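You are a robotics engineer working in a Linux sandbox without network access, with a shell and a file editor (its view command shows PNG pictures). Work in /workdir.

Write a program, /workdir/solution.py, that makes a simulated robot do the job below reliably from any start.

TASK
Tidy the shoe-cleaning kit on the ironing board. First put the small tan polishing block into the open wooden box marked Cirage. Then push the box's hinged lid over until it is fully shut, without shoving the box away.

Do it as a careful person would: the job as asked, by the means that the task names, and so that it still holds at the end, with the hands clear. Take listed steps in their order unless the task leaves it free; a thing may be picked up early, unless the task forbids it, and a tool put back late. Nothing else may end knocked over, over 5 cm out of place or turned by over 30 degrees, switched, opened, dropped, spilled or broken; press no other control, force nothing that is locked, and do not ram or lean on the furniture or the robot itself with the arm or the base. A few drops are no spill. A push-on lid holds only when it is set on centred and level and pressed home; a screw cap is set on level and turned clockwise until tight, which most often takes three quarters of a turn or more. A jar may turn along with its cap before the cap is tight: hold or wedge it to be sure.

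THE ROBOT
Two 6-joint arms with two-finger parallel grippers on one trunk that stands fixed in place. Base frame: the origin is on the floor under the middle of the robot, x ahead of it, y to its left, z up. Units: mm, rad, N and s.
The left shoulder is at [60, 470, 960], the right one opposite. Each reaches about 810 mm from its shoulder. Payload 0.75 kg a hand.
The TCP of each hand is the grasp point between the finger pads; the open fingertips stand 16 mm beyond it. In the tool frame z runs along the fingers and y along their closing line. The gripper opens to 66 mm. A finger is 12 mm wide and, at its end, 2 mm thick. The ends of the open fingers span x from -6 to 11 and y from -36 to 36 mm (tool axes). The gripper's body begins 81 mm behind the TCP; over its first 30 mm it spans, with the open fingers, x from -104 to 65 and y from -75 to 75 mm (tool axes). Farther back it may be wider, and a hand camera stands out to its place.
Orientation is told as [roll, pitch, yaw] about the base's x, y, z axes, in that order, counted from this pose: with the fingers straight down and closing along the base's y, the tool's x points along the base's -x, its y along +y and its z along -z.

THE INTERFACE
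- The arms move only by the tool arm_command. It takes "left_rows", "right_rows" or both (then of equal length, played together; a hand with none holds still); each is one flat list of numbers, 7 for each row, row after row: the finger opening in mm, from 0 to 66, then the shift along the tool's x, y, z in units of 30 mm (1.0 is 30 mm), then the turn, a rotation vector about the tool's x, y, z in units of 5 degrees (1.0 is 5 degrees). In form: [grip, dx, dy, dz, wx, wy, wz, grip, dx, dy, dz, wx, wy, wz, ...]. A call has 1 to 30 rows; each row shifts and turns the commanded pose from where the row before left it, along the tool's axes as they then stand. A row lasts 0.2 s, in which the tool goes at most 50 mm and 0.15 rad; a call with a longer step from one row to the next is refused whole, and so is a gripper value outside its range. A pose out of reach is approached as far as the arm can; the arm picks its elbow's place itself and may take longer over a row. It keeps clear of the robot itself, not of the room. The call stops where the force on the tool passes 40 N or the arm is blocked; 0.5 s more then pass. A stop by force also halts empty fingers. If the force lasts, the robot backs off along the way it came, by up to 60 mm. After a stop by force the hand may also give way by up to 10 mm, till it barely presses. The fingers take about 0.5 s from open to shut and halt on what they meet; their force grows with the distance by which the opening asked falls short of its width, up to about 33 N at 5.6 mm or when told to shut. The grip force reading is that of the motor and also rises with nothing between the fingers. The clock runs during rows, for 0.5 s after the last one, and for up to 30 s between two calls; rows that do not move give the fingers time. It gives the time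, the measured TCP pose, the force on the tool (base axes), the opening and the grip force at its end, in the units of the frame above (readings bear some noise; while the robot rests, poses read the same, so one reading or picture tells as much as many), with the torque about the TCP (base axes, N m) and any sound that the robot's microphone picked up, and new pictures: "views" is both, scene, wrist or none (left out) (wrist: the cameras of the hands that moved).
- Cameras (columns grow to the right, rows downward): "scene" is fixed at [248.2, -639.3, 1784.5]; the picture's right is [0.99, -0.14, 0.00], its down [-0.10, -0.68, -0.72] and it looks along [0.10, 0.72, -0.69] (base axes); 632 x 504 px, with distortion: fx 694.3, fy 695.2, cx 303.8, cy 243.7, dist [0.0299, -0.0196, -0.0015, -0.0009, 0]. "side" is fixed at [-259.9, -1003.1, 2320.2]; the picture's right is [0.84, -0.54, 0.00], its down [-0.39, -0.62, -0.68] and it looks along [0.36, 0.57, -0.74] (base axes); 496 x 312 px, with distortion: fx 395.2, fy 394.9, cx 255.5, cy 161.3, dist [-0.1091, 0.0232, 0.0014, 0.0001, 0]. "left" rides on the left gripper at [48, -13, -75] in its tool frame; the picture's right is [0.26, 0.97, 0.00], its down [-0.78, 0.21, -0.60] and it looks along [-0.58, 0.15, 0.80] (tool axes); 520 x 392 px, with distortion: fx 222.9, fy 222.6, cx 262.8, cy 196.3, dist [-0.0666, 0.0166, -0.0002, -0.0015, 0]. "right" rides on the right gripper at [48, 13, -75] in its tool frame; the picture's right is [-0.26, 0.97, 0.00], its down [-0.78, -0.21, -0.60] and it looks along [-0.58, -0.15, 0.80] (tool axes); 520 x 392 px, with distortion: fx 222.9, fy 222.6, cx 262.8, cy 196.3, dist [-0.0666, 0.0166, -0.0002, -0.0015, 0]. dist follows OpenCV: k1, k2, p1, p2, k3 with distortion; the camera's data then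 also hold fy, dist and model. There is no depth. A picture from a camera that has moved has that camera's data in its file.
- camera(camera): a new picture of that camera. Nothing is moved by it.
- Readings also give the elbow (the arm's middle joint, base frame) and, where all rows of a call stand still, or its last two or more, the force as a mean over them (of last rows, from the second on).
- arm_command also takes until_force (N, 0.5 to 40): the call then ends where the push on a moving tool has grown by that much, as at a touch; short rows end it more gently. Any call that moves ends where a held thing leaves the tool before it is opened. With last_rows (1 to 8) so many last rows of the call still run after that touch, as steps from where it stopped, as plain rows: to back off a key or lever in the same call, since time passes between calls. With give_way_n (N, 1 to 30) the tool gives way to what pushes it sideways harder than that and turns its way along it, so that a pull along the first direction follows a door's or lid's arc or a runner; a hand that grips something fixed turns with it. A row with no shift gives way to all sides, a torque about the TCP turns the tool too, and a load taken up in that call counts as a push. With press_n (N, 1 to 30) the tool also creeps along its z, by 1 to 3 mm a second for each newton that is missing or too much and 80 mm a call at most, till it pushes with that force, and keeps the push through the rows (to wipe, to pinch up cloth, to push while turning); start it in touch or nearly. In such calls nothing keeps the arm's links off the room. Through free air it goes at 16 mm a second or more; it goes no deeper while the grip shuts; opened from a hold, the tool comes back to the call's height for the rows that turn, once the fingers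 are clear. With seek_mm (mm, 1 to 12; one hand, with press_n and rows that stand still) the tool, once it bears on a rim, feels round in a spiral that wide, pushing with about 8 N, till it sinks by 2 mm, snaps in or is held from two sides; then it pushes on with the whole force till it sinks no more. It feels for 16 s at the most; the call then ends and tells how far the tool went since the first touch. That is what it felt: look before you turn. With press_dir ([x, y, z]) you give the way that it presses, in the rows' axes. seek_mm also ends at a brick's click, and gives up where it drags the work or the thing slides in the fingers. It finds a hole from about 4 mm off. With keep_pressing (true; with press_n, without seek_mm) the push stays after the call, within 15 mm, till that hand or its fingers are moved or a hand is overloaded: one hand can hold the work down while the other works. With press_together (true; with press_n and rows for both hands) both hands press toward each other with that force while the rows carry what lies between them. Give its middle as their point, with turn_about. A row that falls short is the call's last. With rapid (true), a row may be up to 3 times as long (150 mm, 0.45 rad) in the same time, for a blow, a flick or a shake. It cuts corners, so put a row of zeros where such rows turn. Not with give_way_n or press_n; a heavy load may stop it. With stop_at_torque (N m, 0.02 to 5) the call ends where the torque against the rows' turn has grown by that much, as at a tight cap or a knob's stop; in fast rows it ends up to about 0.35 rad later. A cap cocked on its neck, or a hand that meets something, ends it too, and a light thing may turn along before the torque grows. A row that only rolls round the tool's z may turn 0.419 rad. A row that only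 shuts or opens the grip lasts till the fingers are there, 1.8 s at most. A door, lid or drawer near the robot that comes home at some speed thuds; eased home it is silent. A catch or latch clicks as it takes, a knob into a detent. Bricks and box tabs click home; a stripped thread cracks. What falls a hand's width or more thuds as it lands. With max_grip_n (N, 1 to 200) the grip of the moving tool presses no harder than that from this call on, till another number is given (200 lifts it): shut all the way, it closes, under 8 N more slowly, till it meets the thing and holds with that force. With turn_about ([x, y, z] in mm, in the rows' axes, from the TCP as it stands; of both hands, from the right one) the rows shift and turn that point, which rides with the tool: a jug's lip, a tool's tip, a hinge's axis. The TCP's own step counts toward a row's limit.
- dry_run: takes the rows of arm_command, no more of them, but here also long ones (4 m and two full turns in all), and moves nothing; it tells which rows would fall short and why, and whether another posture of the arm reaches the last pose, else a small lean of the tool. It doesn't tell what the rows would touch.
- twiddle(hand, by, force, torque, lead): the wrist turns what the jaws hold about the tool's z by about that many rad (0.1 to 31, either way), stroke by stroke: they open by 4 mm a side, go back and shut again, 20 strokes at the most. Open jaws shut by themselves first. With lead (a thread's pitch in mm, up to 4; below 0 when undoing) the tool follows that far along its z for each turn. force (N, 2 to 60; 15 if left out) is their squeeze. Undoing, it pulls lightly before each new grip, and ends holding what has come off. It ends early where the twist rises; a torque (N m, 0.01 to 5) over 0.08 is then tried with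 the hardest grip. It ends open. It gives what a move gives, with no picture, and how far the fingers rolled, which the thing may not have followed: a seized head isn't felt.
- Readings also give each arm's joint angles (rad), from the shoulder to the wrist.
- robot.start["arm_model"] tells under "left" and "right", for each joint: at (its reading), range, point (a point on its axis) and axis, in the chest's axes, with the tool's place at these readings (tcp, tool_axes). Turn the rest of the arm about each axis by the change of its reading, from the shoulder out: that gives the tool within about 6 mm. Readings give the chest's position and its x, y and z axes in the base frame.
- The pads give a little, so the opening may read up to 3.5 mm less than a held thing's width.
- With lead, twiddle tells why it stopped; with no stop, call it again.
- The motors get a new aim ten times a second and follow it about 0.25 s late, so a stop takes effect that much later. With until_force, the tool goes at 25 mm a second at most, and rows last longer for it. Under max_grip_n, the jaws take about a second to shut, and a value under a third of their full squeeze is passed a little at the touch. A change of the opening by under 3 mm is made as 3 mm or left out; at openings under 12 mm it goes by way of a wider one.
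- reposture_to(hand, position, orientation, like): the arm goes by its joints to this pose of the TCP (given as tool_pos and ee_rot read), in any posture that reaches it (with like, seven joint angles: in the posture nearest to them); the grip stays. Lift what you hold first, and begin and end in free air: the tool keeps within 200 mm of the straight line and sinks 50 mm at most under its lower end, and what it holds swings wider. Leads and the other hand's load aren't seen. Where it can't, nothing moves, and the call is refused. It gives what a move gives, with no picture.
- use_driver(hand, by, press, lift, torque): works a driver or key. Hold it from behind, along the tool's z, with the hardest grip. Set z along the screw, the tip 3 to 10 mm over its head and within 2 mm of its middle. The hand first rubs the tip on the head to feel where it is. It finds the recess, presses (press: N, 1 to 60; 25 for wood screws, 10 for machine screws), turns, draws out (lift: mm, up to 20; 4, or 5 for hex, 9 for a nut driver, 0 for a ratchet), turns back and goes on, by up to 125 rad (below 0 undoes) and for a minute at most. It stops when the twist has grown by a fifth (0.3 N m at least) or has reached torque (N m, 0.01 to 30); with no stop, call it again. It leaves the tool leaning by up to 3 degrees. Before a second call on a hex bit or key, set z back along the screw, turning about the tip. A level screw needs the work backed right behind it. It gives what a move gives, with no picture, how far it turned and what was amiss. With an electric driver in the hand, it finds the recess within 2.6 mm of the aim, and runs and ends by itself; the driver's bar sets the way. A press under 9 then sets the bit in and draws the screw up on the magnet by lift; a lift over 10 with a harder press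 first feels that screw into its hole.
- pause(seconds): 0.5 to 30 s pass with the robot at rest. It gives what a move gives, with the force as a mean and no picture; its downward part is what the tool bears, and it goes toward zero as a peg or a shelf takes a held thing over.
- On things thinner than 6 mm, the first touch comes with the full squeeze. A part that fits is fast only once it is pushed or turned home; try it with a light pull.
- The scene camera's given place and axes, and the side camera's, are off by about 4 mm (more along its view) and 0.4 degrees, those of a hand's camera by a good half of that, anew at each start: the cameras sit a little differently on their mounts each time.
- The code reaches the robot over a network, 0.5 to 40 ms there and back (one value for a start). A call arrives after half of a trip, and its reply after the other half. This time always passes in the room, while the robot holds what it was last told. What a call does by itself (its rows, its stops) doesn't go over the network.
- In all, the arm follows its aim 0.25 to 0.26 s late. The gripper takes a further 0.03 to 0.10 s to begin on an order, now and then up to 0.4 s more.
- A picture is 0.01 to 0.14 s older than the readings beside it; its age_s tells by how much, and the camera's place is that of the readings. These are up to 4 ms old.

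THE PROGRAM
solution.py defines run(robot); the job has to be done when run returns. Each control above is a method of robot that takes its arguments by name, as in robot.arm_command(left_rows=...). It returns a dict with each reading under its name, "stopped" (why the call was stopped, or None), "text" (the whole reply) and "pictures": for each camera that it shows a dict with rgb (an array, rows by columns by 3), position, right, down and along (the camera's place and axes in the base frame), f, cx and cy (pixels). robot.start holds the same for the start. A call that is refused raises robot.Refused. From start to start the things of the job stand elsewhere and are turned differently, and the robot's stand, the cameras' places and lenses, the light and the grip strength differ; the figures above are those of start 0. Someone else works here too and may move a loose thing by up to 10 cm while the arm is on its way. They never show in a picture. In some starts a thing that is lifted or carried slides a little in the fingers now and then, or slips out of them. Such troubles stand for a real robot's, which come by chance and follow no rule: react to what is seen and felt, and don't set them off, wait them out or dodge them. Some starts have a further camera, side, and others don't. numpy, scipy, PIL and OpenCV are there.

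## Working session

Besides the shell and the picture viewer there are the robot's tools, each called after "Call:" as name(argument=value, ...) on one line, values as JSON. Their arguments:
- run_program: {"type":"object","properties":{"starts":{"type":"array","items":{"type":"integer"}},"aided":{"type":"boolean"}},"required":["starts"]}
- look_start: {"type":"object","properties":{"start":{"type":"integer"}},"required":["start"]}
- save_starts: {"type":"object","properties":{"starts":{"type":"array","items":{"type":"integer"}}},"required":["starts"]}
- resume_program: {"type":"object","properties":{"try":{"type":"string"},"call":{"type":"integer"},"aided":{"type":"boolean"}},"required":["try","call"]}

Start 0 reads:
t: 0.0
left_tool_pos: [300.5, 470.1, 1158.4]
left_ee_rot: [0.0, 0.002, -0.003]
left_force: [0.6, 0.3, 1.1]
left_torque: [0.04, 0.0, 0.01]
left_grip_width: 66.0
left_grip_force: 0.0
left_joint angles: [-0.002, -0.339, 0.0, 1.585, 0.0, 1.899, -0.005]
left_elbow: [17.1, 470.2, 1263.1]
right_tool_pos: [300.4, -469.9, 1158.3]
right_ee_rot: [0.0, 0.007, -0.002]
right_force: [0.8, -0.1, -0.3]
right_torque: [0.02, -0.01, 0.0]
right_grip_width: 66.0
right_grip_force: 0.1
right_joint angles: [0.0, -0.335, 0.0, 1.585, 0.0, 1.901, 0.002]
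right_elbow: [17.0, -470.0, 1263.1]
chest position: [-0.0, -0.1, 959.9]
chest axes: [[1.0, 0.0, 0.0], [0.0, 1.0, 0.0], [0.0, 0.0, 1.0]]
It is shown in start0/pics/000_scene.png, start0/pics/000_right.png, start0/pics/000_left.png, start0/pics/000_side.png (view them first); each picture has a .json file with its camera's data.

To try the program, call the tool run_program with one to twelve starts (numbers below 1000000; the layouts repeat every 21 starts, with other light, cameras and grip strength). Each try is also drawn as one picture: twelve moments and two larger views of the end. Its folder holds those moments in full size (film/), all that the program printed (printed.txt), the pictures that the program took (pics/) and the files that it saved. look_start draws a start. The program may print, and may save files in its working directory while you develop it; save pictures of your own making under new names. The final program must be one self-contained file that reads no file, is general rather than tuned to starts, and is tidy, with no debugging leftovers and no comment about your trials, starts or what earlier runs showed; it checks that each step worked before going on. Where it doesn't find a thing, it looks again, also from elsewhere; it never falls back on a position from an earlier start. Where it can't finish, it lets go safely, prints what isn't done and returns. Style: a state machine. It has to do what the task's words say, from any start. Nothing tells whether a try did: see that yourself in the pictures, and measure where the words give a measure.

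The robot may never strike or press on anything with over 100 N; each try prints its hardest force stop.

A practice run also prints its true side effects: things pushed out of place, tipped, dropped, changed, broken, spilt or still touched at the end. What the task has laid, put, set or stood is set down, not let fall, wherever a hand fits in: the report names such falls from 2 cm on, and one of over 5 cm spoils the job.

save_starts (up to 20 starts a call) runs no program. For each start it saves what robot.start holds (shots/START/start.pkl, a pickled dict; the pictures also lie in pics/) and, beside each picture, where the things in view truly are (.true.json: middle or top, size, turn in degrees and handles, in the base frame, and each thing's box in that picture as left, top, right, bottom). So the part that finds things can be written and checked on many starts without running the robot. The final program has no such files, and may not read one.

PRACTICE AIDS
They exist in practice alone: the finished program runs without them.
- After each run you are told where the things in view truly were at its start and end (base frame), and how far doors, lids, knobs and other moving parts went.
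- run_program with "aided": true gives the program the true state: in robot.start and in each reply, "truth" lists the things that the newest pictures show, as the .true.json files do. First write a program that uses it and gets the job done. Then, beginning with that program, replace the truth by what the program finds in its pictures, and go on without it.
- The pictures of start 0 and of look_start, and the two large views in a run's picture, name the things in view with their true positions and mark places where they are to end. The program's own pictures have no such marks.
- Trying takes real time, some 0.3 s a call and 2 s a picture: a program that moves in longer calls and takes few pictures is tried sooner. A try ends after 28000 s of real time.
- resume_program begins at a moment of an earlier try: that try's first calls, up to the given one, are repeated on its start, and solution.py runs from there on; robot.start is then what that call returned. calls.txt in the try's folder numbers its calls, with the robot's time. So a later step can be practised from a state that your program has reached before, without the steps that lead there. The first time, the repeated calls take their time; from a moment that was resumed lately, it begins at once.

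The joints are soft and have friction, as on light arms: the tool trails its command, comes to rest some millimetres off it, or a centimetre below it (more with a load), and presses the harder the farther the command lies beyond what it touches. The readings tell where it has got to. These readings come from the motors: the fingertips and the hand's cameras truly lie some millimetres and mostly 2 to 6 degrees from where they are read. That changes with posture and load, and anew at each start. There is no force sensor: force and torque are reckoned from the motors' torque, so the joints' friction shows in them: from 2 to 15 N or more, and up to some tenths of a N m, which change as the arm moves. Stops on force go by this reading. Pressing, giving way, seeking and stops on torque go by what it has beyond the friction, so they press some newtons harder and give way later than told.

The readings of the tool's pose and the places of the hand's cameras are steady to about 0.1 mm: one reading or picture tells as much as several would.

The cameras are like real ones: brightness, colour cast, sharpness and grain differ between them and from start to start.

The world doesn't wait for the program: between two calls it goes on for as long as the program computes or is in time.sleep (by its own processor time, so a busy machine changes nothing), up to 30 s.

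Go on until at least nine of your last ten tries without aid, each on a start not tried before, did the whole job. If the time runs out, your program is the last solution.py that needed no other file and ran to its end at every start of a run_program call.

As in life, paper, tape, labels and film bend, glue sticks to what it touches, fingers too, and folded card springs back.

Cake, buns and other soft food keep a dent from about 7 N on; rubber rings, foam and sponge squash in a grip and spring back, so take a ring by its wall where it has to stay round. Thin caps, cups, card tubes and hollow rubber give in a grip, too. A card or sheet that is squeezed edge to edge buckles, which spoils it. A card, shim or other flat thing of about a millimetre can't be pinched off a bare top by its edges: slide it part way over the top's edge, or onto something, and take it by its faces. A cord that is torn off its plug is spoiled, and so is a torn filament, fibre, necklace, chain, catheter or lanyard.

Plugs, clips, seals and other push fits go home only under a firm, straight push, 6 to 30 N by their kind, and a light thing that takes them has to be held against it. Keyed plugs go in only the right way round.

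```bash
cd /workdir; ls -laR . | head -60; cat start0/pics/*.json; nproc; free -g; python3 -c "import numpy, scipy, cv2, PIL; print(numpy.__version__, scipy.__version__, cv2.__version__, PIL.__version__)"; python3 --version
```

```text
.:
total 16
drwxr-xr-x  4 agent agent 4096 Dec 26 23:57 .
drwxr-xr-x 22 root  root  4096 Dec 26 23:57 ..
drwxr-xr-x  2 agent agent 4096 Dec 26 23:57 pics
drwxr-xr-x  3 agent agent 4096 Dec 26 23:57 start0

./pics:
total 8
drwxr-xr-x 2 agent agent 4096 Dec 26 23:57 .
drwxr-xr-x 4 agent agent 4096 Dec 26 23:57 ..

./start0:
total 12
drwxr-xr-x 3 agent agent 4096 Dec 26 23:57 .
drwxr-xr-x 4 agent agent 4096 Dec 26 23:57 ..
drwxr-xr-x 2 agent agent 4096 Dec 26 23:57 pics

./start0/pics:
total 1360
drwxr-xr-x 2 agent agent   4096 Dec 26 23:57 .
drwxr-xr-x 3 agent agent   4096 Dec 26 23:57 ..
-rw-r--r-- 1 agent agent    275 Jan  1  1970 000_left.json
-rw-r--r-- 1 agent agent 328872 Jan  1  1970 000_left.png
-rw-r--r-- 1 agent agent    275 Jan  1  1970 000_right.json
-rw-r--r-- 1 agent agent 233491 Jan  1  1970 000_right.png
-rw-r--r-- 1 agent agent    277 Jan  1  1970 000_scene.json
-rw-r--r-- 1 agent agent 533501 Jan  1  1970 000_scene.png
-rw-r--r-- 1 agent agent    277 Jan  1  1970 000_side.json
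-rw-r--r-- 1 agent agent 259994 Jan  1  1970 000_side.png
{"position": [252.4, 457.9, 1234.0], "right": [-0.2531, 0.9675, 0.0017], "down": [0.7778, 0.2024, 0.5951], "along": [0.5754, 0.152, -0.8037], "f": 222.9, "cx": 262.8, "cy": 196.3, "fy": 222.6, "dist": [-0.0666, 0.0166, -0.0002, -0.0015, 0], "model": "radial", "age_s": 0.081}{"position": [252.2, -457.7, 1232.8], "right": [0.2579, 0.9661, 0.0], "down": [0.7797, -0.2081, 0.5907], "along": [0.5707, -0.1523, -0.8069], "f": 222.9, "cx": 262.8, "cy": 196.3, "fy": 222.6, "dist": [-0.0666, 0.0166, -0.0002, -0.0015, 0], "model": "radial", "age_s": 0.074}{"position": [248.2, -639.3, 1784.5], "right": [0.9898, -0.1428, 0.0], "down": [-0.0986, -0.6832, -0.7235], "along": [0.1033, 0.7161, -0.6903], "f": 694.3, "cx": 303.8, "cy": 243.7, "fy": 695.2, "dist": [0.0299, -0.0196, -0.0015, -0.0009, 0], "model": "radial", "age_s": 0.074}{"position": [-259.9, -1003.1, 2320.2], "right": [0.8447, -0.5352, 0.0], "down": [-0.3937, -0.6214, -0.6774], "along": [0.3626, 0.5722, -0.7356], "f": 395.2, "cx": 255.5, "cy": 161.3, "fy": 394.9, "dist": [-0.1091, 0.0232, 0.0014, 0.0001, 0], "model": "radial", "age_s": 0.098}2
               total        used        free      shared  buff/cache   available
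Mem:               3           0           3           0           0           3
Swap:              0           0           0
2.3.5 1.16.1 4.12.0 12.3.0
Python 3.13.15
```

View /workdir/start0/pics/000_scene.png

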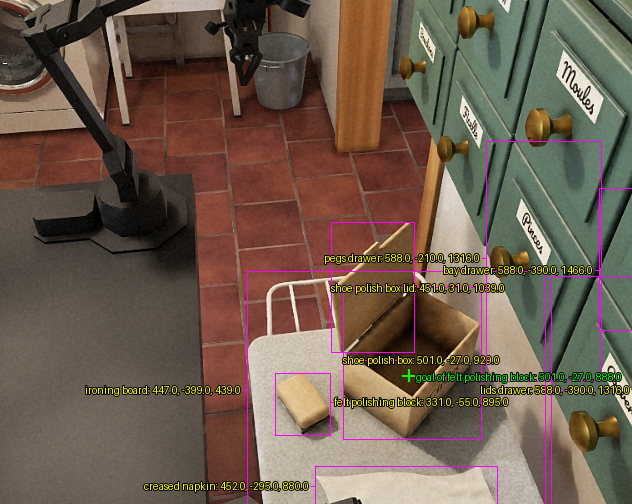

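View /workdir/start0/pics/000_right.png

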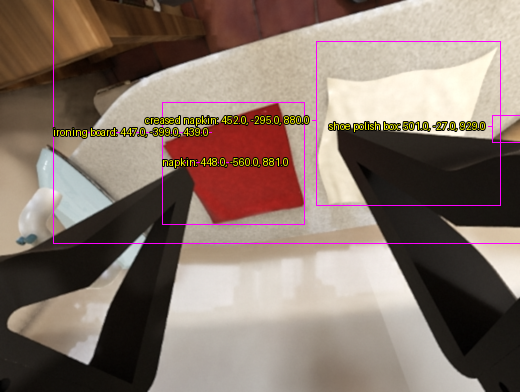

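View /workdir/start0/pics/000_left.png

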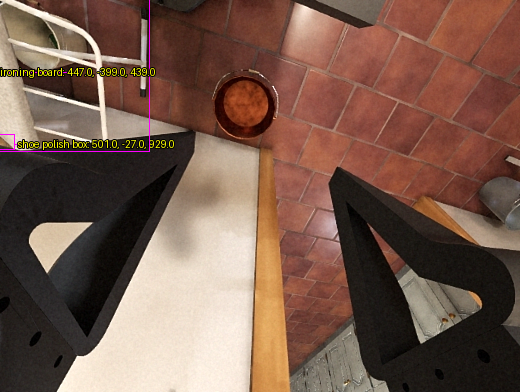

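View /workdir/start0/pics/000_side.png

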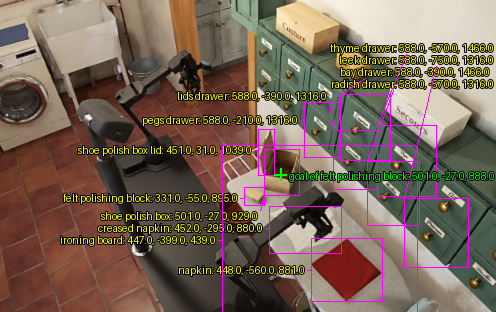

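Call:
save_starts(starts=[0,1,2,3,4,5,6,7,8,9,10,11,12,13,14,15,16,17,18,19])

```text
shots/0: start.pkl, pics/000_scene.true.json, pics/000_right.true.json, pics/000_left.true.json, pics/000_side.true.json
shots/1: start.pkl, pics/000_scene.true.json, pics/000_right.true.json, pics/000_left.true.json, pics/000_side.true.json
shots/2: start.pkl, pics/000_scene.true.json, pics/000_right.true.json, pics/000_left.true.json, pics/000_side.true.json
shots/3: start.pkl, pics/000_scene.true.json, pics/000_right.true.json, pics/000_left.true.json, pics/000_side.true.json
shots/4: start.pkl, pics/000_scene.true.json, pics/000_right.true.json, pics/000_left.true.json, pics/000_side.true.json
shots/5: start.pkl, pics/000_scene.true.json, pics/000_right.true.json, pics/000_left.true.json, pics/000_side.true.json
shots/6: start.pkl, pics/000_scene.true.json, pics/000_right.true.json, pics/000_left.true.json, pics/000_side.true.json
shots/7: start.pkl, pics/000_scene.true.json, pics/000_right.true.json, pics/000_left.true.json, pics/000_side.true.json
shots/8: start.pkl, pics/000_scene.true.json, pics/000_right.true.json, pics/000_left.true.json, pics/000_side.true.json
shots/9: start.pkl, pics/000_scene.true.json, pics/000_right.true.json, pics/000_left.true.json, pics/000_side.true.json
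shots/10: start.pkl, pics/000_scene.true.json, pics/000_right.true.json, pics/000_left.true.json, pics/000_side.true.json
shots/11: start.pkl, pics/000_scene.true.json, pics/000_right.true.json, pics/000_left.true.json, pics/000_side.true.json
shots/12: start.pkl, pics/000_scene.true.json, pics/000_right.true.json, pics/000_left.true.json, pics/000_side.true.json
shots/13: start.pkl, pics/000_scene.true.json, pics/000_right.true.json, pics/000_left.true.json, pics/000_side.true.json
shots/14: start.pkl, pics/000_scene.true.json, pics/000_right.true.json, pics/000_left.true.json, pics/000_side.true.json
shots/15: start.pkl, pics/000_scene.true.json, pics/000_right.true.json, pics/000_left.true.json, pics/000_side.true.json
shots/16: start.pkl, pics/000_scene.true.json, pics/000_right.true.json, pics/000_left.true.json, pics/000_side.true.json
shots/17: start.pkl, pics/000_scene.true.json, pics/000_right.true.json, pics/000_left.true.json, pics/000_side.true.json
shots/18: start.pkl, pics/000_scene.true.json, pics/000_right.true.json, pics/000_left.true.json, pics/000_side.true.json
shots/19: start.pkl, pics/000_scene.true.json, pics/000_right.true.json, pics/000_left.true.json, pics/000_side.true.json
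```

```bash
cd /workdir; ls -R shots/0 shots/1; cat shots/0/pics/000_scene.true.json; echo; python3 -c "
import pickle
d=pickle.load(open('shots/0/start.pkl','rb'))
for k,v in d.items():
    if k=='pictures':
        for c,p in v.items(): print(c,{a:(b if a!='rgb' else b.shape) for a,b in p.items()})
    else: print(k,repr(v))
"
```

```text
shots/0:
pics
start.pkl

shots/0/pics:
000_left.json
000_left.png
000_left.true.json
000_right.json
000_right.png
000_right.true.json
000_scene.json
000_scene.png
000_scene.true.json
000_side.json
000_side.png
000_side.true.json

shots/1:
pics
start.pkl

shots/1/pics:
000_left.json
000_left.png
000_left.true.json
000_right.json
000_right.png
000_right.true.json
000_scene.json
000_scene.png
000_scene.true.json
000_side.json
000_side.png
000_side.true.json
{"time_s": 0.0, "things": [{"name": "felt polishing block", "centre": [331.0, -55.0, 895.0], "size": [80.0, 50.0, 32.0], "yaw": -67.0, "tilt": 0, "foot_top_z": [879.0, 911.0], "box": [275, 373, 330, 435]}, {"name": "shoe polish box", "centre": [501.0, -27.0, 929.0], "size": [180.0, 120.0, 100.0], "yaw": 41.0, "tilt": 0, "foot_top_z": [879.0, 979.0], "box": [343, 287, 481, 439]}, {"name": "shoe polish box lid", "centre": [451.0, 31.0, 1039.0], "handles": [[443.0, 41.0, 1104.0]], "moves": "turns", "axis": [-0.76, -0.65, 0.0], "pivot": [461.0, 19.0, 979.0], "now": 100.3, "shut_open": [0.0, 105.0], "box": [331, 222, 414, 352]}, {"name": "napkin", "centre": [448.0, -560.0, 881.0], "corners": [[555.0, -654.0, 880.0], [540.0, -455.0, 883.0], [340.0, -466.0, 880.0], [356.0, -665.0, 880.0]], "top_z": 890.0, "own_corners": [[340.0, -466.0, 880.0], [340.0, -471.0, 881.0], [346.0, -470.0, 882.0], [350.0, -467.0, 883.0]], "lies_open": 0.26}, {"name": "lids drawer", "centre": [588.0, -390.0, 1316.0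], "handles": [[498.0, -390.0, 1322.0]], "moves": "slides", "axis": [-1.0, 0.0, 0.0], "now": 0.0, "shut_open": [0.0, 133.0], "box": [551, 276, 635, 508]}, {"name": "radish drawer", "centre": [588.0, -570.0, 1316.0], "handles": [[498.0, -570.0, 1322.0]], "moves": "slides", "axis": [-1.0, 0.0, 0.0], "now": 0.0, "shut_open": [0.0, 133.0]}, {"name": "creased napkin", "centre": [452.0, -295.0, 880.0], "corners": [[565.0, -185.0, 881.0], [333.0, -168.0, 880.0], [322.0, -394.0, 883.0], [553.0, -408.0, 880.0]], "top_z": 886.0, "own_corners": [[333.0, -168.0, 880.0], [322.0, -394.0, 883.0], [553.0, -408.0, 880.0], [565.0, -185.0, 881.0]], "lies_open": 1.0, "box": [315, 466, 497, 508]}, {"name": "ironing board", "centre": [447.0, -399.0, 439.0], "size": [1251.0, 380.0, 881.0], "yaw": -90.0, "tilt": 0, "foot_top_z": [-2.0, 879.0], "handles": [[261.0, -400.0, 864.0]], "box": [247, 271, 545, 508]}, {"name": "pegs drawer", "centre": [588.0, -210.0, 1316.0], "handles": [[498.0, -210.0, 1322.0]], "moves": "slides", "axis": [-1.0, 0.0, 0.0], "now": 0.0, "shut_open": [0.0, 133.0], "box": [486, 141, 601, 381]}, {"name": "bay drawer", "centre": [588.0, -390.0, 1466.0], "handles": [[498.0, -390.0, 1472.0]], "moves": "slides", "axis": [-1.0, 0.0, 0.0], "now": 0.0, "shut_open": [0.0, 133.0], "box": [599, 188, 635, 330]}, {"name": "leek drawer", "centre": [588.0, -750.0, 1316.0], "handles": [[498.0, -750.0, 1322.0]], "moves": "slides", "axis": [-1.0, 0.0, 0.0], "now": 0.0, "shut_open": [0.0, 133.0]}, {"name": "thyme drawer", "centre": [588.0, -570.0, 1466.0], "handles": [[498.0, -570.0, 1472.0]], "moves": "slides", "axis": [-1.0, 0.0, 0.0], "now": 0.0, "shut_open": [0.0, 133.0]}]}
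stopped None
text 't: 0.0\nleft_tool_pos: [300.5, 470.1, 1158.4]\nleft_ee_rot: [0.0, 0.002, -0.003]\nleft_force: [0.6, 0.3, 1.1]\nleft_torque: [0.04, 0.0, 0.01]\nleft_grip_width: 66.0\nleft_grip_force: 0.0\nleft_joint angles: [-0.002, -0.339, 0.0, 1.585, 0.0, 1.899, -0.005]\nleft_elbow: [17.1, 470.2, 1263.1]\nright_tool_pos: [300.4, -469.9, 1158.3]\nright_ee_rot: [0.0, 0.007, -0.002]\nright_force: [0.8, -0.1, -0.3]\nright_torque: [0.02, -0.01, 0.0]\nright_grip_width: 66.0\nright_grip_force: 0.1\nright_joint angles: [0.0, -0.335, 0.0, 1.585, 0.0, 1.901, 0.002]\nright_elbow: [17.0, -470.0, 1263.1]\nchest position: [-0.0, -0.1, 959.9]\nchest axes: [[1.0, 0.0, 0.0], [0.0, 1.0, 0.0], [0.0, 0.0, 1.0]]'
t 0.0
left_tool_pos [300.5, 470.1, 1158.4]
left_ee_rot [0.0, 0.002, -0.003]
left_force [0.6, 0.3, 1.1]
left_torque [0.04, 0.0, 0.01]
left_grip_width 66.0
left_grip_force 0.0
left_joint angles [-0.002, -0.339, 0.0, 1.585, 0.0, 1.899, -0.005]
left_elbow [17.1, 470.2, 1263.1]
right_tool_pos [300.4, -469.9, 1158.3]
right_ee_rot [0.0, 0.007, -0.002]
right_force [0.8, -0.1, -0.3]
right_torque [0.02, -0.01, 0.0]
right_grip_width 66.0
right_grip_force 0.1
right_joint angles [0.0, -0.335, 0.0, 1.585, 0.0, 1.901, 0.002]
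right_elbow [17.0, -470.0, 1263.1]
chest position [-0.0, -0.1, 959.9]
chest axes [[1.0, 0.0, 0.0], [0.0, 1.0, 0.0], [0.0, 0.0, 1.0]]
scene {'position': array([ 248.2, -639.3, 1784.5]), 'right': array([ 0.9898, -0.1428,  0.    ]), 'down': array([-0.0986, -0.6832, -0.7235]), 'along': array([ 0.1033,  0.7161, -0.6903]), 'f': 694.3, 'cx': 303.8, 'cy': 243.7, 'fy': 695.2, 'dist': array([ 0.0299, -0.0196, -0.0015, -0.0009,  0.    ]), 'model': 'radial', 'age_s': 0.074, 'rgb': (504, 632, 3)}
right {'position': array([ 252.2, -457.7, 1232.8]), 'right': array([0.2579, 0.9661, 0.    ]), 'down': array([ 0.7797, -0.2081,  0.5907]), 'along': array([ 0.5707, -0.1523, -0.8069]), 'f': 222.9, 'cx': 262.8, 'cy': 196.3, 'fy': 222.6, 'dist': array([-0.0666,  0.0166, -0.0002, -0.0015,  0.    ]), 'model': 'radial', 'age_s': 0.074, 'rgb': (392, 520, 3)}
left {'position': array([ 252.4,  457.9, 1234. ]), 'right': array([-0.2531,  0.9675,  0.0017]), 'down': array([0.7778, 0.2024, 0.5951]), 'along': array([ 0.5754,  0.152 , -0.8037]), 'f': 222.9, 'cx': 262.8, 'cy': 196.3, 'fy': 222.6, 'dist': array([-0.0666,  0.0166, -0.0002, -0.0015,  0.    ]), 'model': 'radial', 'age_s': 0.081, 'rgb': (392, 520, 3)}
side {'position': array([ -259.9, -1003.1,  2320.2]), 'right': array([ 0.8447, -0.5352,  0.    ]), 'down': array([-0.3937, -0.6214, -0.6774]), 'along': array([ 0.3626,  0.5722, -0.7356]), 'f': 395.2, 'cx': 255.5, 'cy': 161.3, 'fy': 394.9, 'dist': array([-1.091e-01,  2.320e-02,  1.400e-03,  1.000e-04,  0.000e+00]), 'model': 'radial', 'age_s': 0.098, 'rgb': (312, 496, 3)}
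arm_model {'left': {'at': [-0.0014, -0.3379, 0.0, 1.58406, 0.0007, 1.89874, -0.00471], 'range': [[-3.05433, 3.05433], [-1.81514, 1.22173], [0.0, 0.0], [0.03491, 3.10669], [-3.05433, 3.05433], [-1.8326, 2.19911], [-3.05433, 3.05433]], 'point': [[60.0, 470.0, -48.1], [60.0, 470.0, 0.0], [60.0, 470.0, 0.0], [16.7, 469.9, 302.8], [206.3, 470.2, 366.6], [301.1, 470.3, 398.5], [300.7, 470.3, 293.7]], 'axis': [[0.0, 0.0, -1.0], [-0.0014, 1.0, 0.0], [0.0, 0.0, 0.0], [-0.0014, 1.0, 0.0], [-0.9478, -0.0014, -0.319], [-0.0012, 1.0, -0.0006], [0.0034, 0.0006, 1.0]], 'slides': [False, False, False, False, False, False, False], 'tcp': [300.5, 470.2, 198.7], 'tool_axes': [[-1.0, 0.0027, 0.0026], [0.0027, 1.0, -0.0007], [-0.0026, -0.0006, -1.0]]}, 'right': {'at': [0.0, -0.33563, 0.0, 1.58476, 0.0007, 1.90084, 0.00122], 'range': [[-3.05433, 3.05433], [-1.81514, 1.22173], [0.0, 0.0], [0.03491, 3.10669], [-3.05433, 3.05433], [-1.8326, 2.19911], [-3.05433, 3.05433]], 'point': [[60.0, -470.0, -48.0], [60.0, -470.0, 0.0], [60.0, -470.0, 0.0], [17.4, -470.0, 302.9], [207.2, -470.0, 366.1], [302.0, -470.0, 397.7], [301.1, -469.9, 293.0]], 'axis': [[0.0, 0.0, 1.0], [0.0, 1.0, 0.0], [0.0, 0.0, 0.0], [0.0, 1.0, 0.0], [0.9487, 0.0, 0.3161], [-0.0003, 1.0, 0.0006], [-0.0085, 0.0006, -1.0]], 'slides': [False, False, False, False, False, False, False], 'tcp': [300.4, -469.9, 198.0], 'tool_axes': [[-1.0, 0.0017, 0.0077], [0.0017, 1.0, 0.0006], [-0.0077, 0.0006, -1.0]]}}
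```

Call:
save_starts(starts=[20,21,22,23,24,25,26,27,28,29,30,31,32,33,34,35,36,37,38,39])

```text
shots/20: start.pkl, pics/000_scene.true.json, pics/000_right.true.json, pics/000_left.true.json, pics/000_side.true.json
shots/21: start.pkl, pics/000_scene.true.json, pics/000_right.true.json, pics/000_left.true.json, pics/000_side.true.json
shots/22: start.pkl, pics/000_scene.true.json, pics/000_right.true.json, pics/000_left.true.json, pics/000_side.true.json
shots/23: start.pkl, pics/000_scene.true.json, pics/000_right.true.json, pics/000_left.true.json, pics/000_side.true.json
shots/24: start.pkl, pics/000_scene.true.json, pics/000_right.true.json, pics/000_left.true.json, pics/000_side.true.json
shots/25: start.pkl, pics/000_scene.true.json, pics/000_right.true.json, pics/000_left.true.json, pics/000_side.true.json
shots/26: start.pkl, pics/000_scene.true.json, pics/000_right.true.json, pics/000_left.true.json, pics/000_side.true.json
shots/27: start.pkl, pics/000_scene.true.json, pics/000_right.true.json, pics/000_left.true.json, pics/000_side.true.json
shots/28: start.pkl, pics/000_scene.true.json, pics/000_right.true.json, pics/000_left.true.json, pics/000_side.true.json
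shots/29: start.pkl, pics/000_scene.true.json, pics/000_right.true.json, pics/000_left.true.json, pics/000_side.true.json
shots/30: start.pkl, pics/000_scene.true.json, pics/000_right.true.json, pics/000_left.true.json, pics/000_side.true.json
shots/31: start.pkl, pics/000_scene.true.json, pics/000_right.true.json, pics/000_left.true.json, pics/000_side.true.json
shots/32: start.pkl, pics/000_scene.true.json, pics/000_right.true.json, pics/000_left.true.json, pics/000_side.true.json
shots/33: start.pkl, pics/000_scene.true.json, pics/000_right.true.json, pics/000_left.true.json, pics/000_side.true.json
shots/34: start.pkl, pics/000_scene.true.json, pics/000_right.true.json, pics/000_left.true.json, pics/000_side.true.json
shots/35: start.pkl, pics/000_scene.true.json, pics/000_right.true.json, pics/000_left.true.json, pics/000_side.true.json
shots/36: start.pkl, pics/000_scene.true.json, pics/000_right.true.json, pics/000_left.true.json, pics/000_side.true.json
shots/37: start.pkl, pics/000_scene.true.json, pics/000_right.true.json, pics/000_left.true.json, pics/000_side.true.json
shots/38: start.pkl, pics/000_scene.true.json, pics/000_right.true.json, pics/000_left.true.json, pics/000_side.true.json
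shots/39: start.pkl, pics/000_scene.true.json, pics/000_right.true.json, pics/000_left.true.json, pics/000_side.true.json
```

```bash
cd /workdir; mkdir -p dev; cat > dev/common.py <<'EOF'
import pickle, json, glob, os, numpy as np
def load(s):
    d=pickle.load(open(f'/workdir/shots/{s}/start.pkl','rb'))
    th={}
    for f in glob.glob(f'/workdir/shots/{s}/pics/*.true.json'):
        for t in json.load(open(f))['things']:
            th.setdefault(t['name'],t)
    return d,th
EOF
cd dev; python3 -c "
from common import *
for s in range(40):
    d,th=load(s)
    b=th['felt polishing block'];x=th['shoe polish box'];l=th['shoe polish box lid'];ib=th['ironing board']
    print(s,'blk',b['centre'],b['size'],b['yaw'],'box',x['centre'],x['size'],x['yaw'],'lid',l['now'],l['pivot'],l['handles'],'brd',ib['centre'],ib['yaw'],len(d['pictures']))
print()
for s in range(40):
    d,th=load(s)
    p=d['pictures']['scene']
    print(s,p['position'],p['along'],p['f'],p['rgb'].shape,d['pictures']['left']['rgb'].shape,d['pictures']['left']['f'],d['left_tool_pos'],d['right_tool_pos'],d['chest position'], th.get('pegs drawer',{}).get('handles'))
"
```

```text
0 blk [331.0, -55.0, 895.0] [80.0, 50.0, 32.0] -67.0 box [501.0, -27.0, 929.0] [180.0, 120.0, 100.0] 41.0 lid 100.3 [461.0, 19.0, 979.0] [[443.0, 41.0, 1104.0]] brd [447.0, -399.0, 439.0] -90.0 4Traceback (most recent call last):
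  File "<string>", line 5, in <module>
    b=th['felt polishing block'];x=th['shoe polish box'];l=th['shoe polish box lid'];ib=th['ironing board']
                                                                                        ~~^^^^^^^^^^^^^^^^^
KeyError: 'ironing board'
```

```bash
cd /workdir/dev; python3 -c "
from common import *
import cv2
for k in range(2):
    ims=[]
    for s in range(k*12,k*12+12):
        d,th=load(s)
        im=d['pictures']['scene']['rgb'][:,:,::-1].copy()
        im=cv2.resize(im,(500,400),interpolation=cv2.INTER_AREA)
        cv2.putText(im,str(s),(5,25),0,0.9,(0,255,255),2)
        ims.append(im)
    cv2.imwrite(f'm{k}.png',np.vstack([np.hstack(ims[i*4:i*4+4]) for i in range(3)]))
"
```

```text
(no output)
```

```bash
cd /workdir/dev; python3 -c "
from common import *
for s in range(40):
    d,th=load(s)
    b=th.get('felt polishing block',{});x=th['shoe polish box'];l=th['shoe polish box lid'];ib=th.get('ironing board',{})
    print(s,'blk',b.get('centre'),b.get('size'),b.get('yaw'),'box',x['centre'],x['size'],x['yaw'],'lid',l['now'],l['pivot'],l['handles'],'brd',ib.get('centre'),ib.get('yaw'),len(d['pictures']))
print()
for s in range(40):
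    d,th=load(s)
    p=d['pictures']['scene']
    print(s,p['position'],p['along'],p['f'],p['rgb'].shape,d['pictures']['left']['rgb'].shape,d['pictures']['left']['f'],d['left_tool_pos'],d['right_tool_pos'],d['chest position'], th.get('pegs drawer',{}).get('handles'))
"
```

```text
0 blk [331.0, -55.0, 895.0] [80.0, 50.0, 32.0] -67.0 box [501.0, -27.0, 929.0] [180.0, 120.0, 100.0] 41.0 lid 100.3 [461.0, 19.0, 979.0] [[443.0, 41.0, 1104.0]] brd [447.0, -399.0, 439.0] -90.0 4
1 blk [337.0, 76.0, 895.0] [80.0, 50.0, 32.0] -46.0 box [448.0, 221.0, 929.0] [180.0, 120.0, 100.0] -11.0 lid 100.3 [460.0, 281.0, 979.0] [[465.0, 308.0, 1104.0]] brd None None 4
2 blk [257.0, -235.0, 895.0] [80.0, 50.0, 32.0] 42.0 box [502.0, -188.0, 929.0] [180.0, 120.0, 100.0] 148.0 lid 100.3 [470.0, -240.0, 979.0] [[455.0, -264.0, 1104.0]] brd None None 4
3 blk [252.0, -135.0, 895.0] [80.0, 50.0, 32.0] 130.0 box [466.0, -170.0, 929.0] [180.0, 120.0, 100.0] -33.0 lid 100.3 [499.0, -119.0, 979.0] [[514.0, -95.0, 1104.0]] brd None None 4
4 blk [297.0, 9.0, 895.0] [80.0, 50.0, 32.0] 13.0 box [483.0, -26.0, 929.0] [180.0, 120.0, 100.0] -49.0 lid 100.3 [529.0, 14.0, 979.0] [[551.0, 32.0, 1104.0]] brd [447.0, -399.0, 439.0] -90.0 4
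5 blk [266.0, -231.0, 895.0] [80.0, 50.0, 32.0] -67.0 box [477.0, -157.0, 929.0] [180.0, 120.0, 100.0] 99.0 lid 100.3 [417.0, -167.0, 979.0] [[389.0, -171.0, 1104.0]] brd None None 4
6 blk [334.0, 128.0, 895.0] [80.0, 50.0, 32.0] -38.0 box [454.0, 242.0, 929.0] [180.0, 120.0, 100.0] 148.0 lid 100.3 [421.0, 190.0, 979.0] [[406.0, 166.0, 1104.0]] brd None None 4
7 blk [293.0, -268.0, 895.0] [80.0, 50.0, 32.0] -21.0 box [494.0, -143.0, 929.0] [180.0, 120.0, 100.0] -175.0 lid 100.3 [500.0, -204.0, 979.0] [[502.0, -232.0, 1104.0]] brd None None 4
8 blk [315.0, -96.0, 895.0] [80.0, 50.0, 32.0] -104.0 box [494.0, -110.0, 929.0] [180.0, 120.0, 100.0] 25.0 lid 100.3 [468.0, -55.0, 979.0] [[456.0, -29.0, 1104.0]] brd [447.0, -499.0, 439.0] -90.0 4
9 blk [315.0, 159.0, 895.0] [80.0, 50.0, 32.0] -150.0 box [426.0, 240.0, 929.0] [180.0, 120.0, 100.0] 136.0 lid 100.3 [384.0, 196.0, 979.0] [[364.0, 176.0, 1104.0]] brd None None 4
10 blk [437.0, -8.0, 895.0] [80.0, 50.0, 32.0] 136.0 box [537.0, 187.0, 929.0] [180.0, 120.0, 100.0] -69.0 lid 100.3 [594.0, 208.0, 979.0] [[621.0, 218.0, 1104.0]] brd None None 4
11 blk [387.0, 79.0, 895.0] [80.0, 50.0, 32.0] 130.0 box [441.0, 256.0, 929.0] [180.0, 120.0, 100.0] -90.0 lid 100.3 [502.0, 256.0, 979.0] [[531.0, 256.0, 1104.0]] brd None None 4
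12 blk [365.0, 74.0, 895.0] [80.0, 50.0, 32.0] -172.0 box [491.0, 232.0, 929.0] [180.0, 120.0, 100.0] -20.0 lid 100.3 [512.0, 289.0, 979.0] [[521.0, 316.0, 1104.0]] brd None None 4
13 blk [436.0, -114.0, 895.0] [80.0, 50.0, 32.0] 138.0 box [479.0, 14.0, 929.0] [180.0, 120.0, 100.0] 6.0 lid 100.3 [473.0, 75.0, 979.0] [[470.0, 103.0, 1104.0]] brd [447.0, -399.0, 439.0] -90.0 4
14 blk [347.0, -27.0, 895.0] [80.0, 50.0, 32.0] 34.0 box [492.0, -12.0, 929.0] [180.0, 120.0, 100.0] -88.0 lid 100.3 [553.0, -10.0, 979.0] [[581.0, -9.0, 1104.0]] brd [447.0, -399.0, 439.0] -90.0 4
15 blk [371.0, 134.0, 895.0] [80.0, 50.0, 32.0] 164.0 box [519.0, 249.0, 929.0] [180.0, 120.0, 100.0] 161.0 lid 100.3 [499.0, 191.0, 979.0] [[490.0, 164.0, 1104.0]] brd None None 4
16 blk [352.0, 85.0, 895.0] [80.0, 50.0, 32.0] -3.0 box [513.0, 157.0, 929.0] [180.0, 120.0, 100.0] 105.0 lid 100.3 [454.0, 141.0, 979.0] [[427.0, 134.0, 1104.0]] brd None None 4
17 blk [259.0, -172.0, 895.0] [80.0, 50.0, 32.0] 139.0 box [443.0, -118.0, 929.0] [180.0, 120.0, 100.0] -60.0 lid 100.3 [496.0, -88.0, 979.0] [[520.0, -74.0, 1104.0]] brd None None 4
18 blk [325.0, 71.0, 895.0] [80.0, 50.0, 32.0] -126.0 box [453.0, 235.0, 929.0] [180.0, 120.0, 100.0] -158.0 lid 100.3 [475.0, 178.0, 979.0] [[486.0, 152.0, 1104.0]] brd None None 4
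19 blk [288.0, -88.0, 895.0] [80.0, 50.0, 32.0] 92.0 box [474.0, -92.0, 929.0] [180.0, 120.0, 100.0] -28.0 lid 100.3 [503.0, -38.0, 979.0] [[516.0, -13.0, 1104.0]] brd None None 4
20 blk [307.0, 27.0, 895.0] [80.0, 50.0, 32.0] 108.0 box [475.0, -17.0, 929.0] [180.0, 120.0, 100.0] 117.0 lid 100.3 [421.0, -45.0, 979.0] [[396.0, -58.0, 1104.0]] brd [447.0, -399.0, 439.0] -90.0 4
21 blk [331.0, -55.0, 895.0] [80.0, 50.0, 32.0] -67.0 box [501.0, -27.0, 929.0] [180.0, 120.0, 100.0] 41.0 lid 100.3 [461.0, 19.0, 979.0] [[443.0, 41.0, 1104.0]] brd [447.0, -399.0, 439.0] -90.0 4
22 blk [337.0, 76.0, 895.0] [80.0, 50.0, 32.0] -46.0 box [448.0, 221.0, 929.0] [180.0, 120.0, 100.0] -11.0 lid 100.3 [460.0, 281.0, 979.0] [[465.0, 308.0, 1104.0]] brd None None 4
23 blk [257.0, -235.0, 895.0] [80.0, 50.0, 32.0] 42.0 box [502.0, -188.0, 929.0] [180.0, 120.0, 100.0] 148.0 lid 100.3 [470.0, -240.0, 979.0] [[455.0, -264.0, 1104.0]] brd None None 4
24 blk [252.0, -135.0, 895.0] [80.0, 50.0, 32.0] 131.0 box [466.0, -170.0, 929.0] [180.0, 120.0, 100.0] -33.0 lid 100.3 [499.0, -119.0, 979.0] [[514.0, -95.0, 1104.0]] brd None None 4
25 blk [297.0, 9.0, 895.0] [80.0, 50.0, 32.0] 13.0 box [483.0, -26.0, 929.0] [180.0, 120.0, 100.0] -49.0 lid 100.3 [529.0, 14.0, 979.0] [[551.0, 32.0, 1104.0]] brd [447.0, -399.0, 439.0] -90.0 4
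26 blk [266.0, -231.0, 895.0] [80.0, 50.0, 32.0] -67.0 box [477.0, -157.0, 929.0] [180.0, 120.0, 100.0] 99.0 lid 100.3 [417.0, -167.0, 979.0] [[389.0, -171.0, 1104.0]] brd None None 4
27 blk [334.0, 128.0, 895.0] [80.0, 50.0, 32.0] -38.0 box [454.0, 242.0, 929.0] [180.0, 120.0, 100.0] 148.0 lid 100.3 [421.0, 190.0, 979.0] [[406.0, 166.0, 1104.0]] brd None None 4
28 blk [293.0, -268.0, 895.0] [80.0, 50.0, 32.0] -21.0 box [494.0, -143.0, 929.0] [180.0, 120.0, 100.0] -175.0 lid 100.3 [499.0, -204.0, 979.0] [[502.0, -232.0, 1104.0]] brd None None 4
29 blk [315.0, -96.0, 895.0] [80.0, 50.0, 32.0] -104.0 box [494.0, -110.0, 929.0] [180.0, 120.0, 100.0] 25.0 lid 100.3 [468.0, -55.0, 979.0] [[456.0, -29.0, 1104.0]] brd None None 4
30 blk [315.0, 159.0, 895.0] [80.0, 50.0, 32.0] -150.0 box [426.0, 240.0, 929.0] [180.0, 120.0, 100.0] 136.0 lid 100.3 [384.0, 196.0, 979.0] [[364.0, 176.0, 1104.0]] brd None None 4
31 blk [437.0, -8.0, 895.0] [80.0, 50.0, 32.0] 136.0 box [537.0, 187.0, 929.0] [180.0, 120.0, 100.0] -69.0 lid 100.3 [594.0, 208.0, 979.0] [[621.0, 218.0, 1104.0]] brd None None 4
32 blk [387.0, 79.0, 895.0] [80.0, 50.0, 32.0] 130.0 box [441.0, 256.0, 929.0] [180.0, 120.0, 100.0] -90.0 lid 100.3 [502.0, 256.0, 979.0] [[531.0, 256.0, 1104.0]] brd None None 4
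33 blk [365.0, 74.0, 895.0] [80.0, 50.0, 32.0] -172.0 box [491.0, 232.0, 929.0] [180.0, 120.0, 100.0] -20.0 lid 100.3 [512.0, 289.0, 979.0] [[521.0, 316.0, 1104.0]] brd None None 4
34 blk [436.0, -114.0, 895.0] [80.0, 50.0, 32.0] 138.0 box [479.0, 14.0, 929.0] [180.0, 120.0, 100.0] 6.0 lid 100.3 [473.0, 75.0, 979.0] [[470.0, 103.0, 1104.0]] brd [447.0, -399.0, 439.0] -90.0 4
35 blk [347.0, -27.0, 895.0] [80.0, 50.0, 32.0] 34.0 box [492.0, -12.0, 929.0] [180.0, 120.0, 100.0] -88.0 lid 100.3 [553.0, -10.0, 979.0] [[581.0, -9.0, 1104.0]] brd [447.0, -399.0, 439.0] -90.0 4
36 blk [371.0, 134.0, 895.0] [80.0, 50.0, 32.0] 164.0 box [519.0, 249.0, 929.0] [180.0, 120.0, 100.0] 161.0 lid 100.3 [499.0, 191.0, 979.0] [[490.0, 164.0, 1104.0]] brd None None 4
37 blk [352.0, 85.0, 895.0] [80.0, 50.0, 32.0] -3.0 box [513.0, 157.0, 929.0] [180.0, 120.0, 100.0] 105.0 lid 100.3 [454.0, 141.0, 979.0] [[427.0, 134.0, 1104.0]] brd None None 4
38 blk [259.0, -172.0, 895.0] [80.0, 50.0, 32.0] 139.0 box [443.0, -118.0, 929.0] [180.0, 120.0, 100.0] -60.0 lid 100.3 [496.0, -88.0, 979.0] [[520.0, -74.0, 1104.0]] brd None None 4
39 blk [325.0, 71.0, 895.0] [80.0, 50.0, 32.0] -126.0 box [453.0, 235.0, 929.0] [180.0, 120.0, 100.0] -158.0 lid 100.3 [475.0, 178.0, 979.0] [[486.0, 152.0, 1104.0]] brd None None 4

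0 [ 248.2 -639.3 1784.5] [ 0.1033  0.7161 -0.6903] 694.3 (504, 632, 3) (392, 520, 3) 222.9 [300.5, 470.1, 1158.4] [300.4, -469.9, 1158.3] [-0.0, -0.1, 959.9] [[498.0, -210.0, 1322.0]]
1 [  758.7 -1080.1  2316.5] [-0.2372  0.6412 -0.7298] 694.3 (504, 632, 3) (392, 520, 3) 222.9 [254.4, 246.2, 1211.5] [300.6, -470.1, 1158.2] [0.1, 0.0, 959.7] [[571.0, 62.0, 1322.0]]
2 [ 517.7  881.4 1579.2] [-0.1764 -0.9112 -0.3724] 694.3 (504, 632, 3) (392, 520, 3) 222.9 [300.4, 470.4, 1158.2] [286.5, -304.7, 1231.7] [0.0, 0.0, 959.9] [[448.0, -360.0, 1322.0]]
3 [-649.4 -485.8 1753.1] [ 0.7446  0.4015 -0.5332] 694.3 (504, 632, 3) (392, 520, 3) 222.9 [300.2, 470.3, 1158.4] [276.5, -314.2, 1211.9] [0.2, 0.0, 960.0] [[448.0, -360.0, 1322.0]]
4 [-133.3 -712.2 2072.3] [ 0.3453  0.5111 -0.7871] 694.3 (504, 632, 3) (392, 520, 3) 222.9 [300.2, 470.3, 1157.9] [300.3, -470.2, 1158.2] [0.1, -0.0, 960.0] [[498.0, -210.0, 1322.0]]
5 [  97.   574.9 1846.1] [ 0.1707 -0.727  -0.6651] 694.3 (504, 632, 3) (392, 520, 3) 222.9 [300.0, 470.0, 1158.1] [285.2, -305.7, 1211.8] [-0.1, 0.1, 959.9] [[448.0, -360.0, 1322.0]]
6 [ 803.1 -516.3 1714.6] [-0.4758  0.6593 -0.5821] 694.3 (504, 632, 3) (392, 520, 3) 222.9 [203.1, 290.8, 1212.4] [300.6, -470.3, 1158.8] [-0.1, 0.1, 960.2] None
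7 [ 288.7  773.3 1685.8] [ 0.0184 -0.8499 -0.5266] 694.3 (504, 632, 3) (392, 520, 3) 222.9 [300.7, 470.3, 1158.5] [269.5, -230.1, 1210.9] [-0.0, -0.2, 959.9] [[448.0, -360.0, 1322.0]]
8 [  11.9 -511.6 1819.4] [ 0.3845  0.5369 -0.7509] 694.3 (504, 632, 3) (392, 520, 3) 222.9 [300.2, 469.9, 1157.9] [300.6, -470.3, 1158.0] [0.1, -0.1, 959.9] [[498.0, -310.0, 1322.0]]
9 [ 485.3 -534.4 1837.9] [-0.1992  0.6953 -0.6906] 694.3 (504, 632, 3) (392, 520, 3) 222.9 [290.4, 301.0, 1211.7] [300.6, -470.4, 1158.8] [0.1, -0.0, 959.9] [[607.0, 98.0, 1322.0]]
10 [ 442.3 -546.6 1851.8] [-0.044   0.6471 -0.7611] 694.3 (504, 632, 3) (392, 520, 3) 222.9 [288.0, 206.7, 1204.4] [300.4, -469.7, 1158.5] [0.0, 0.1, 959.9] [[607.0, 27.0, 1322.0]]
11 [ 866.3 -824.  1942.1] [-0.4308  0.6252 -0.6508] 694.3 (504, 632, 3) (392, 520, 3) 222.9 [284.0, 307.0, 1211.9] [300.9, -470.0, 1158.3] [0.1, 0.1, 960.0] [[607.0, 98.0, 1322.0]]
12 [ 659.1 -682.8 1665. ] [-0.3672  0.7005 -0.6119] 651.4 (504, 632, 3) (392, 520, 3) 222.9 [250.0, 251.5, 1211.6] [300.5, -469.6, 1158.8] [0.1, -0.1, 960.1] [[571.0, 62.0, 1322.0]]
13 [-172.7 -596.5 1568.4] [ 0.6444  0.6026 -0.4708] 632.5 (504, 632, 3) (392, 520, 3) 222.9 [300.7, 469.8, 1158.0] [300.7, -470.4, 1158.5] [0.1, 0.1, 960.0] [[498.0, -210.0, 1322.0]]
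14 [ -68.2 -358.4 1872.5] [ 0.4627  0.3958 -0.7933] 694.3 (504, 632, 3) (392, 520, 3) 222.9 [300.4, 470.3, 1158.6] [300.4, -470.0, 1158.4] [0.1, 0.1, 959.9] [[498.0, -210.0, 1322.0]]
15 [1194.5 -716.7 1778. ] [-0.6977  0.5201 -0.4926] 694.3 (504, 632, 3) (392, 520, 3) 222.9 [289.1, 301.8, 1211.6] [300.7, -470.3, 1158.6] [0.0, 0.0, 959.9] [[607.0, 98.0, 1322.0]]
16 [ 291.2 -629.4 1777. ] [ 0.0647  0.7602 -0.6464] 694.3 (504, 632, 3) (392, 520, 3) 222.9 [276.8, 220.5, 1211.8] [300.6, -470.6, 1158.7] [-0.1, 0.0, 959.8] None
17 [-1.1000e+00 -3.4010e+02  1.8444e+03] [ 0.3352  0.3342 -0.8809] 694.3 (504, 632, 3) (392, 520, 3) 222.9 [300.4, 469.8, 1158.4] [305.3, -286.5, 1211.9] [0.1, 0.0, 960.0] [[448.0, -310.0, 1322.0]]
18 [ 134.1 -736.5 1633.7] [ 0.1571  0.7789 -0.6071] 530.8 (504, 632, 3) (392, 520, 3) 222.9 [221.0, 276.8, 1212.0] [300.4, -470.5, 1158.5] [0.0, 0.0, 959.9] None
19 [ -63.9  952.8 1975.3] [ 0.2495 -0.6972 -0.6721] 694.3 (504, 632, 3) (392, 520, 3) 222.9 [300.3, 470.2, 1158.5] [283.7, -212.3, 1211.2] [0.1, 0.1, 959.9] [[448.0, -310.0, 1322.0]]
20 [ 380.5  532.4 1872.6] [-0.1019 -0.6383 -0.763 ] 694.3 (504, 632, 3) (392, 520, 3) 222.9 [300.0, 470.0, 1157.8] [300.5, -470.0, 1158.6] [-0.2, 0.2, 960.3] [[498.0, -210.0, 1322.0]]
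21 [ 163.6 -512.  1871.8] [ 0.2044  0.5753 -0.7919] 694.3 (504, 632, 3) (392, 520, 3) 222.9 [300.5, 470.2, 1158.6] [300.5, -470.2, 1158.0] [0.0, 0.1, 960.0] [[498.0, -210.0, 1322.0]]
22 [ 648.8 -650.4 1685.7] [-0.3765  0.6688 -0.6411] 626.0 (504, 632, 3) (392, 520, 3) 222.9 [174.1, 231.8, 1211.4] [300.7, -470.2, 1158.0] [0.1, 0.0, 960.0] None
23 [-401.2 -275.2 1602.4] [ 0.7681  0.312  -0.5592] 606.9 (504, 632, 3) (392, 520, 3) 222.9 [300.1, 470.3, 1158.4] [264.0, -324.3, 1212.0] [0.0, -0.2, 960.0] [[448.0, -360.0, 1322.0]]
24 [   7.8  717.8 1762.6] [ 0.2615 -0.6872 -0.6777] 615.8 (504, 632, 3) (392, 520, 3) 222.9 [300.3, 470.3, 1158.2] [269.8, -230.6, 1211.1] [0.1, 0.0, 960.1] [[448.0, -360.0, 1322.0]]
25 [-443.3 -794.6 1755.8] [ 0.6356  0.5908 -0.4969] 694.3 (504, 632, 3) (392, 520, 3) 222.9 [300.2, 470.3, 1158.2] [300.3, -470.1, 1158.2] [0.1, -0.0, 959.8] [[498.0, -210.0, 1322.0]]
26 [ 494.   772.5 1653.6] [-0.1736 -0.7846 -0.5952] 588.6 (504, 632, 3) (392, 520, 3) 222.9 [300.2, 470.1, 1157.9] [282.2, -308.3, 1212.0] [-0.1, -0.2, 960.1] [[448.0, -360.0, 1322.0]]
27 [ 799.8 -440.2 1776.4] [-0.4775  0.5874 -0.6534] 694.3 (504, 632, 3) (392, 520, 3) 222.9 [290.1, 301.4, 1212.0] [300.9, -470.1, 1158.4] [0.2, -0.1, 959.9] [[607.0, 98.0, 1322.0]]
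28 [ 215.   693.  1763.9] [ 0.0795 -0.7899 -0.6081] 694.3 (504, 632, 3) (392, 520, 3) 222.9 [300.9, 470.0, 1158.5] [308.4, -283.2, 1211.6] [0.2, 0.1, 960.1] [[448.0, -360.0, 1322.0]]
29 [ 411.7  700.7 1814.1] [-0.106  -0.7454 -0.6581] 694.3 (504, 632, 3) (392, 520, 3) 222.9 [300.5, 469.9, 1158.2] [286.7, -209.1, 1211.2] [-0.0, 0.1, 960.2] [[498.0, -310.0, 1322.0]]
30 [ 580.4 -639.8 1720.6] [-0.3077  0.6516 -0.6934] 552.8 (504, 632, 3) (392, 520, 3) 222.9 [212.5, 283.4, 1212.2] [300.6, -470.5, 1158.7] [-0.0, 0.1, 960.0] None
31 [ 437.4 -774.7 1619.7] [-0.0376  0.8537 -0.5194] 694.3 (504, 632, 3) (392, 520, 3) 222.9 [273.0, 225.0, 1211.4] [300.4, -469.8, 1158.6] [0.1, 0.1, 960.0] [[607.0, 27.0, 1322.0]]
32 [ 159.7 -543.9 1847. ] [ 0.1701  0.693  -0.7006] 694.3 (504, 632, 3) (392, 520, 3) 222.9 [204.9, 288.5, 1212.0] [300.9, -470.2, 1158.4] [-0.1, 0.1, 959.8] None
33 [ 754.3 -688.7 1590.3] [-0.4948  0.7087 -0.5029] 610.9 (504, 632, 3) (392, 520, 3) 222.9 [243.6, 257.2, 1211.5] [300.5, -469.7, 1158.8] [-0.1, -0.0, 960.0] [[571.0, 62.0, 1322.0]]
34 [ 215.8 -563.2 1842.1] [ 0.1729  0.6365 -0.7517] 694.3 (504, 632, 3) (392, 520, 3) 222.9 [300.4, 469.8, 1158.2] [301.1, -470.3, 1158.5] [-0.0, 0.1, 959.8] [[498.0, -210.0, 1322.0]]
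35 [-142.6 -633.9 1594.7] [ 0.5792  0.6198 -0.5296] 692.4 (504, 632, 3) (392, 520, 3) 222.9 [300.5, 470.4, 1158.6] [300.2, -470.1, 1158.5] [-0.0, -0.0, 960.0] [[498.0, -210.0, 1322.0]]
36 [ 879.8 -500.5 1707.2] [-0.4888  0.6538 -0.5777] 694.3 (504, 632, 3) (392, 520, 3) 222.9 [283.1, 307.1, 1211.6] [300.6, -470.2, 1158.6] [0.0, 0.0, 960.0] [[607.0, 98.0, 1322.0]]
37 [ 709.4 -633.6 1683.3] [-0.4334  0.647  -0.6273] 626.3 (504, 632, 3) (392, 520, 3) 222.9 [291.2, 202.5, 1211.3] [300.9, -470.8, 1158.6] [0.1, 0.0, 960.1] [[642.0, 62.0, 1322.0]]
38 [ -27.7  674.5 1777.9] [ 0.3108 -0.6403 -0.7024] 635.3 (504, 632, 3) (392, 520, 3) 222.9 [300.3, 469.7, 1158.5] [278.7, -218.7, 1211.8] [-0.1, 0.0, 960.3] [[448.0, -310.0, 1322.0]]
39 [ 650.  -566.7 1781.2] [-0.3302  0.6798 -0.6549] 694.3 (504, 632, 3) (392, 520, 3) 222.9 [253.2, 247.9, 1234.4] [300.6, -470.4, 1158.5] [0.1, 0.1, 960.0] [[571.0, 62.0, 1322.0]]
```

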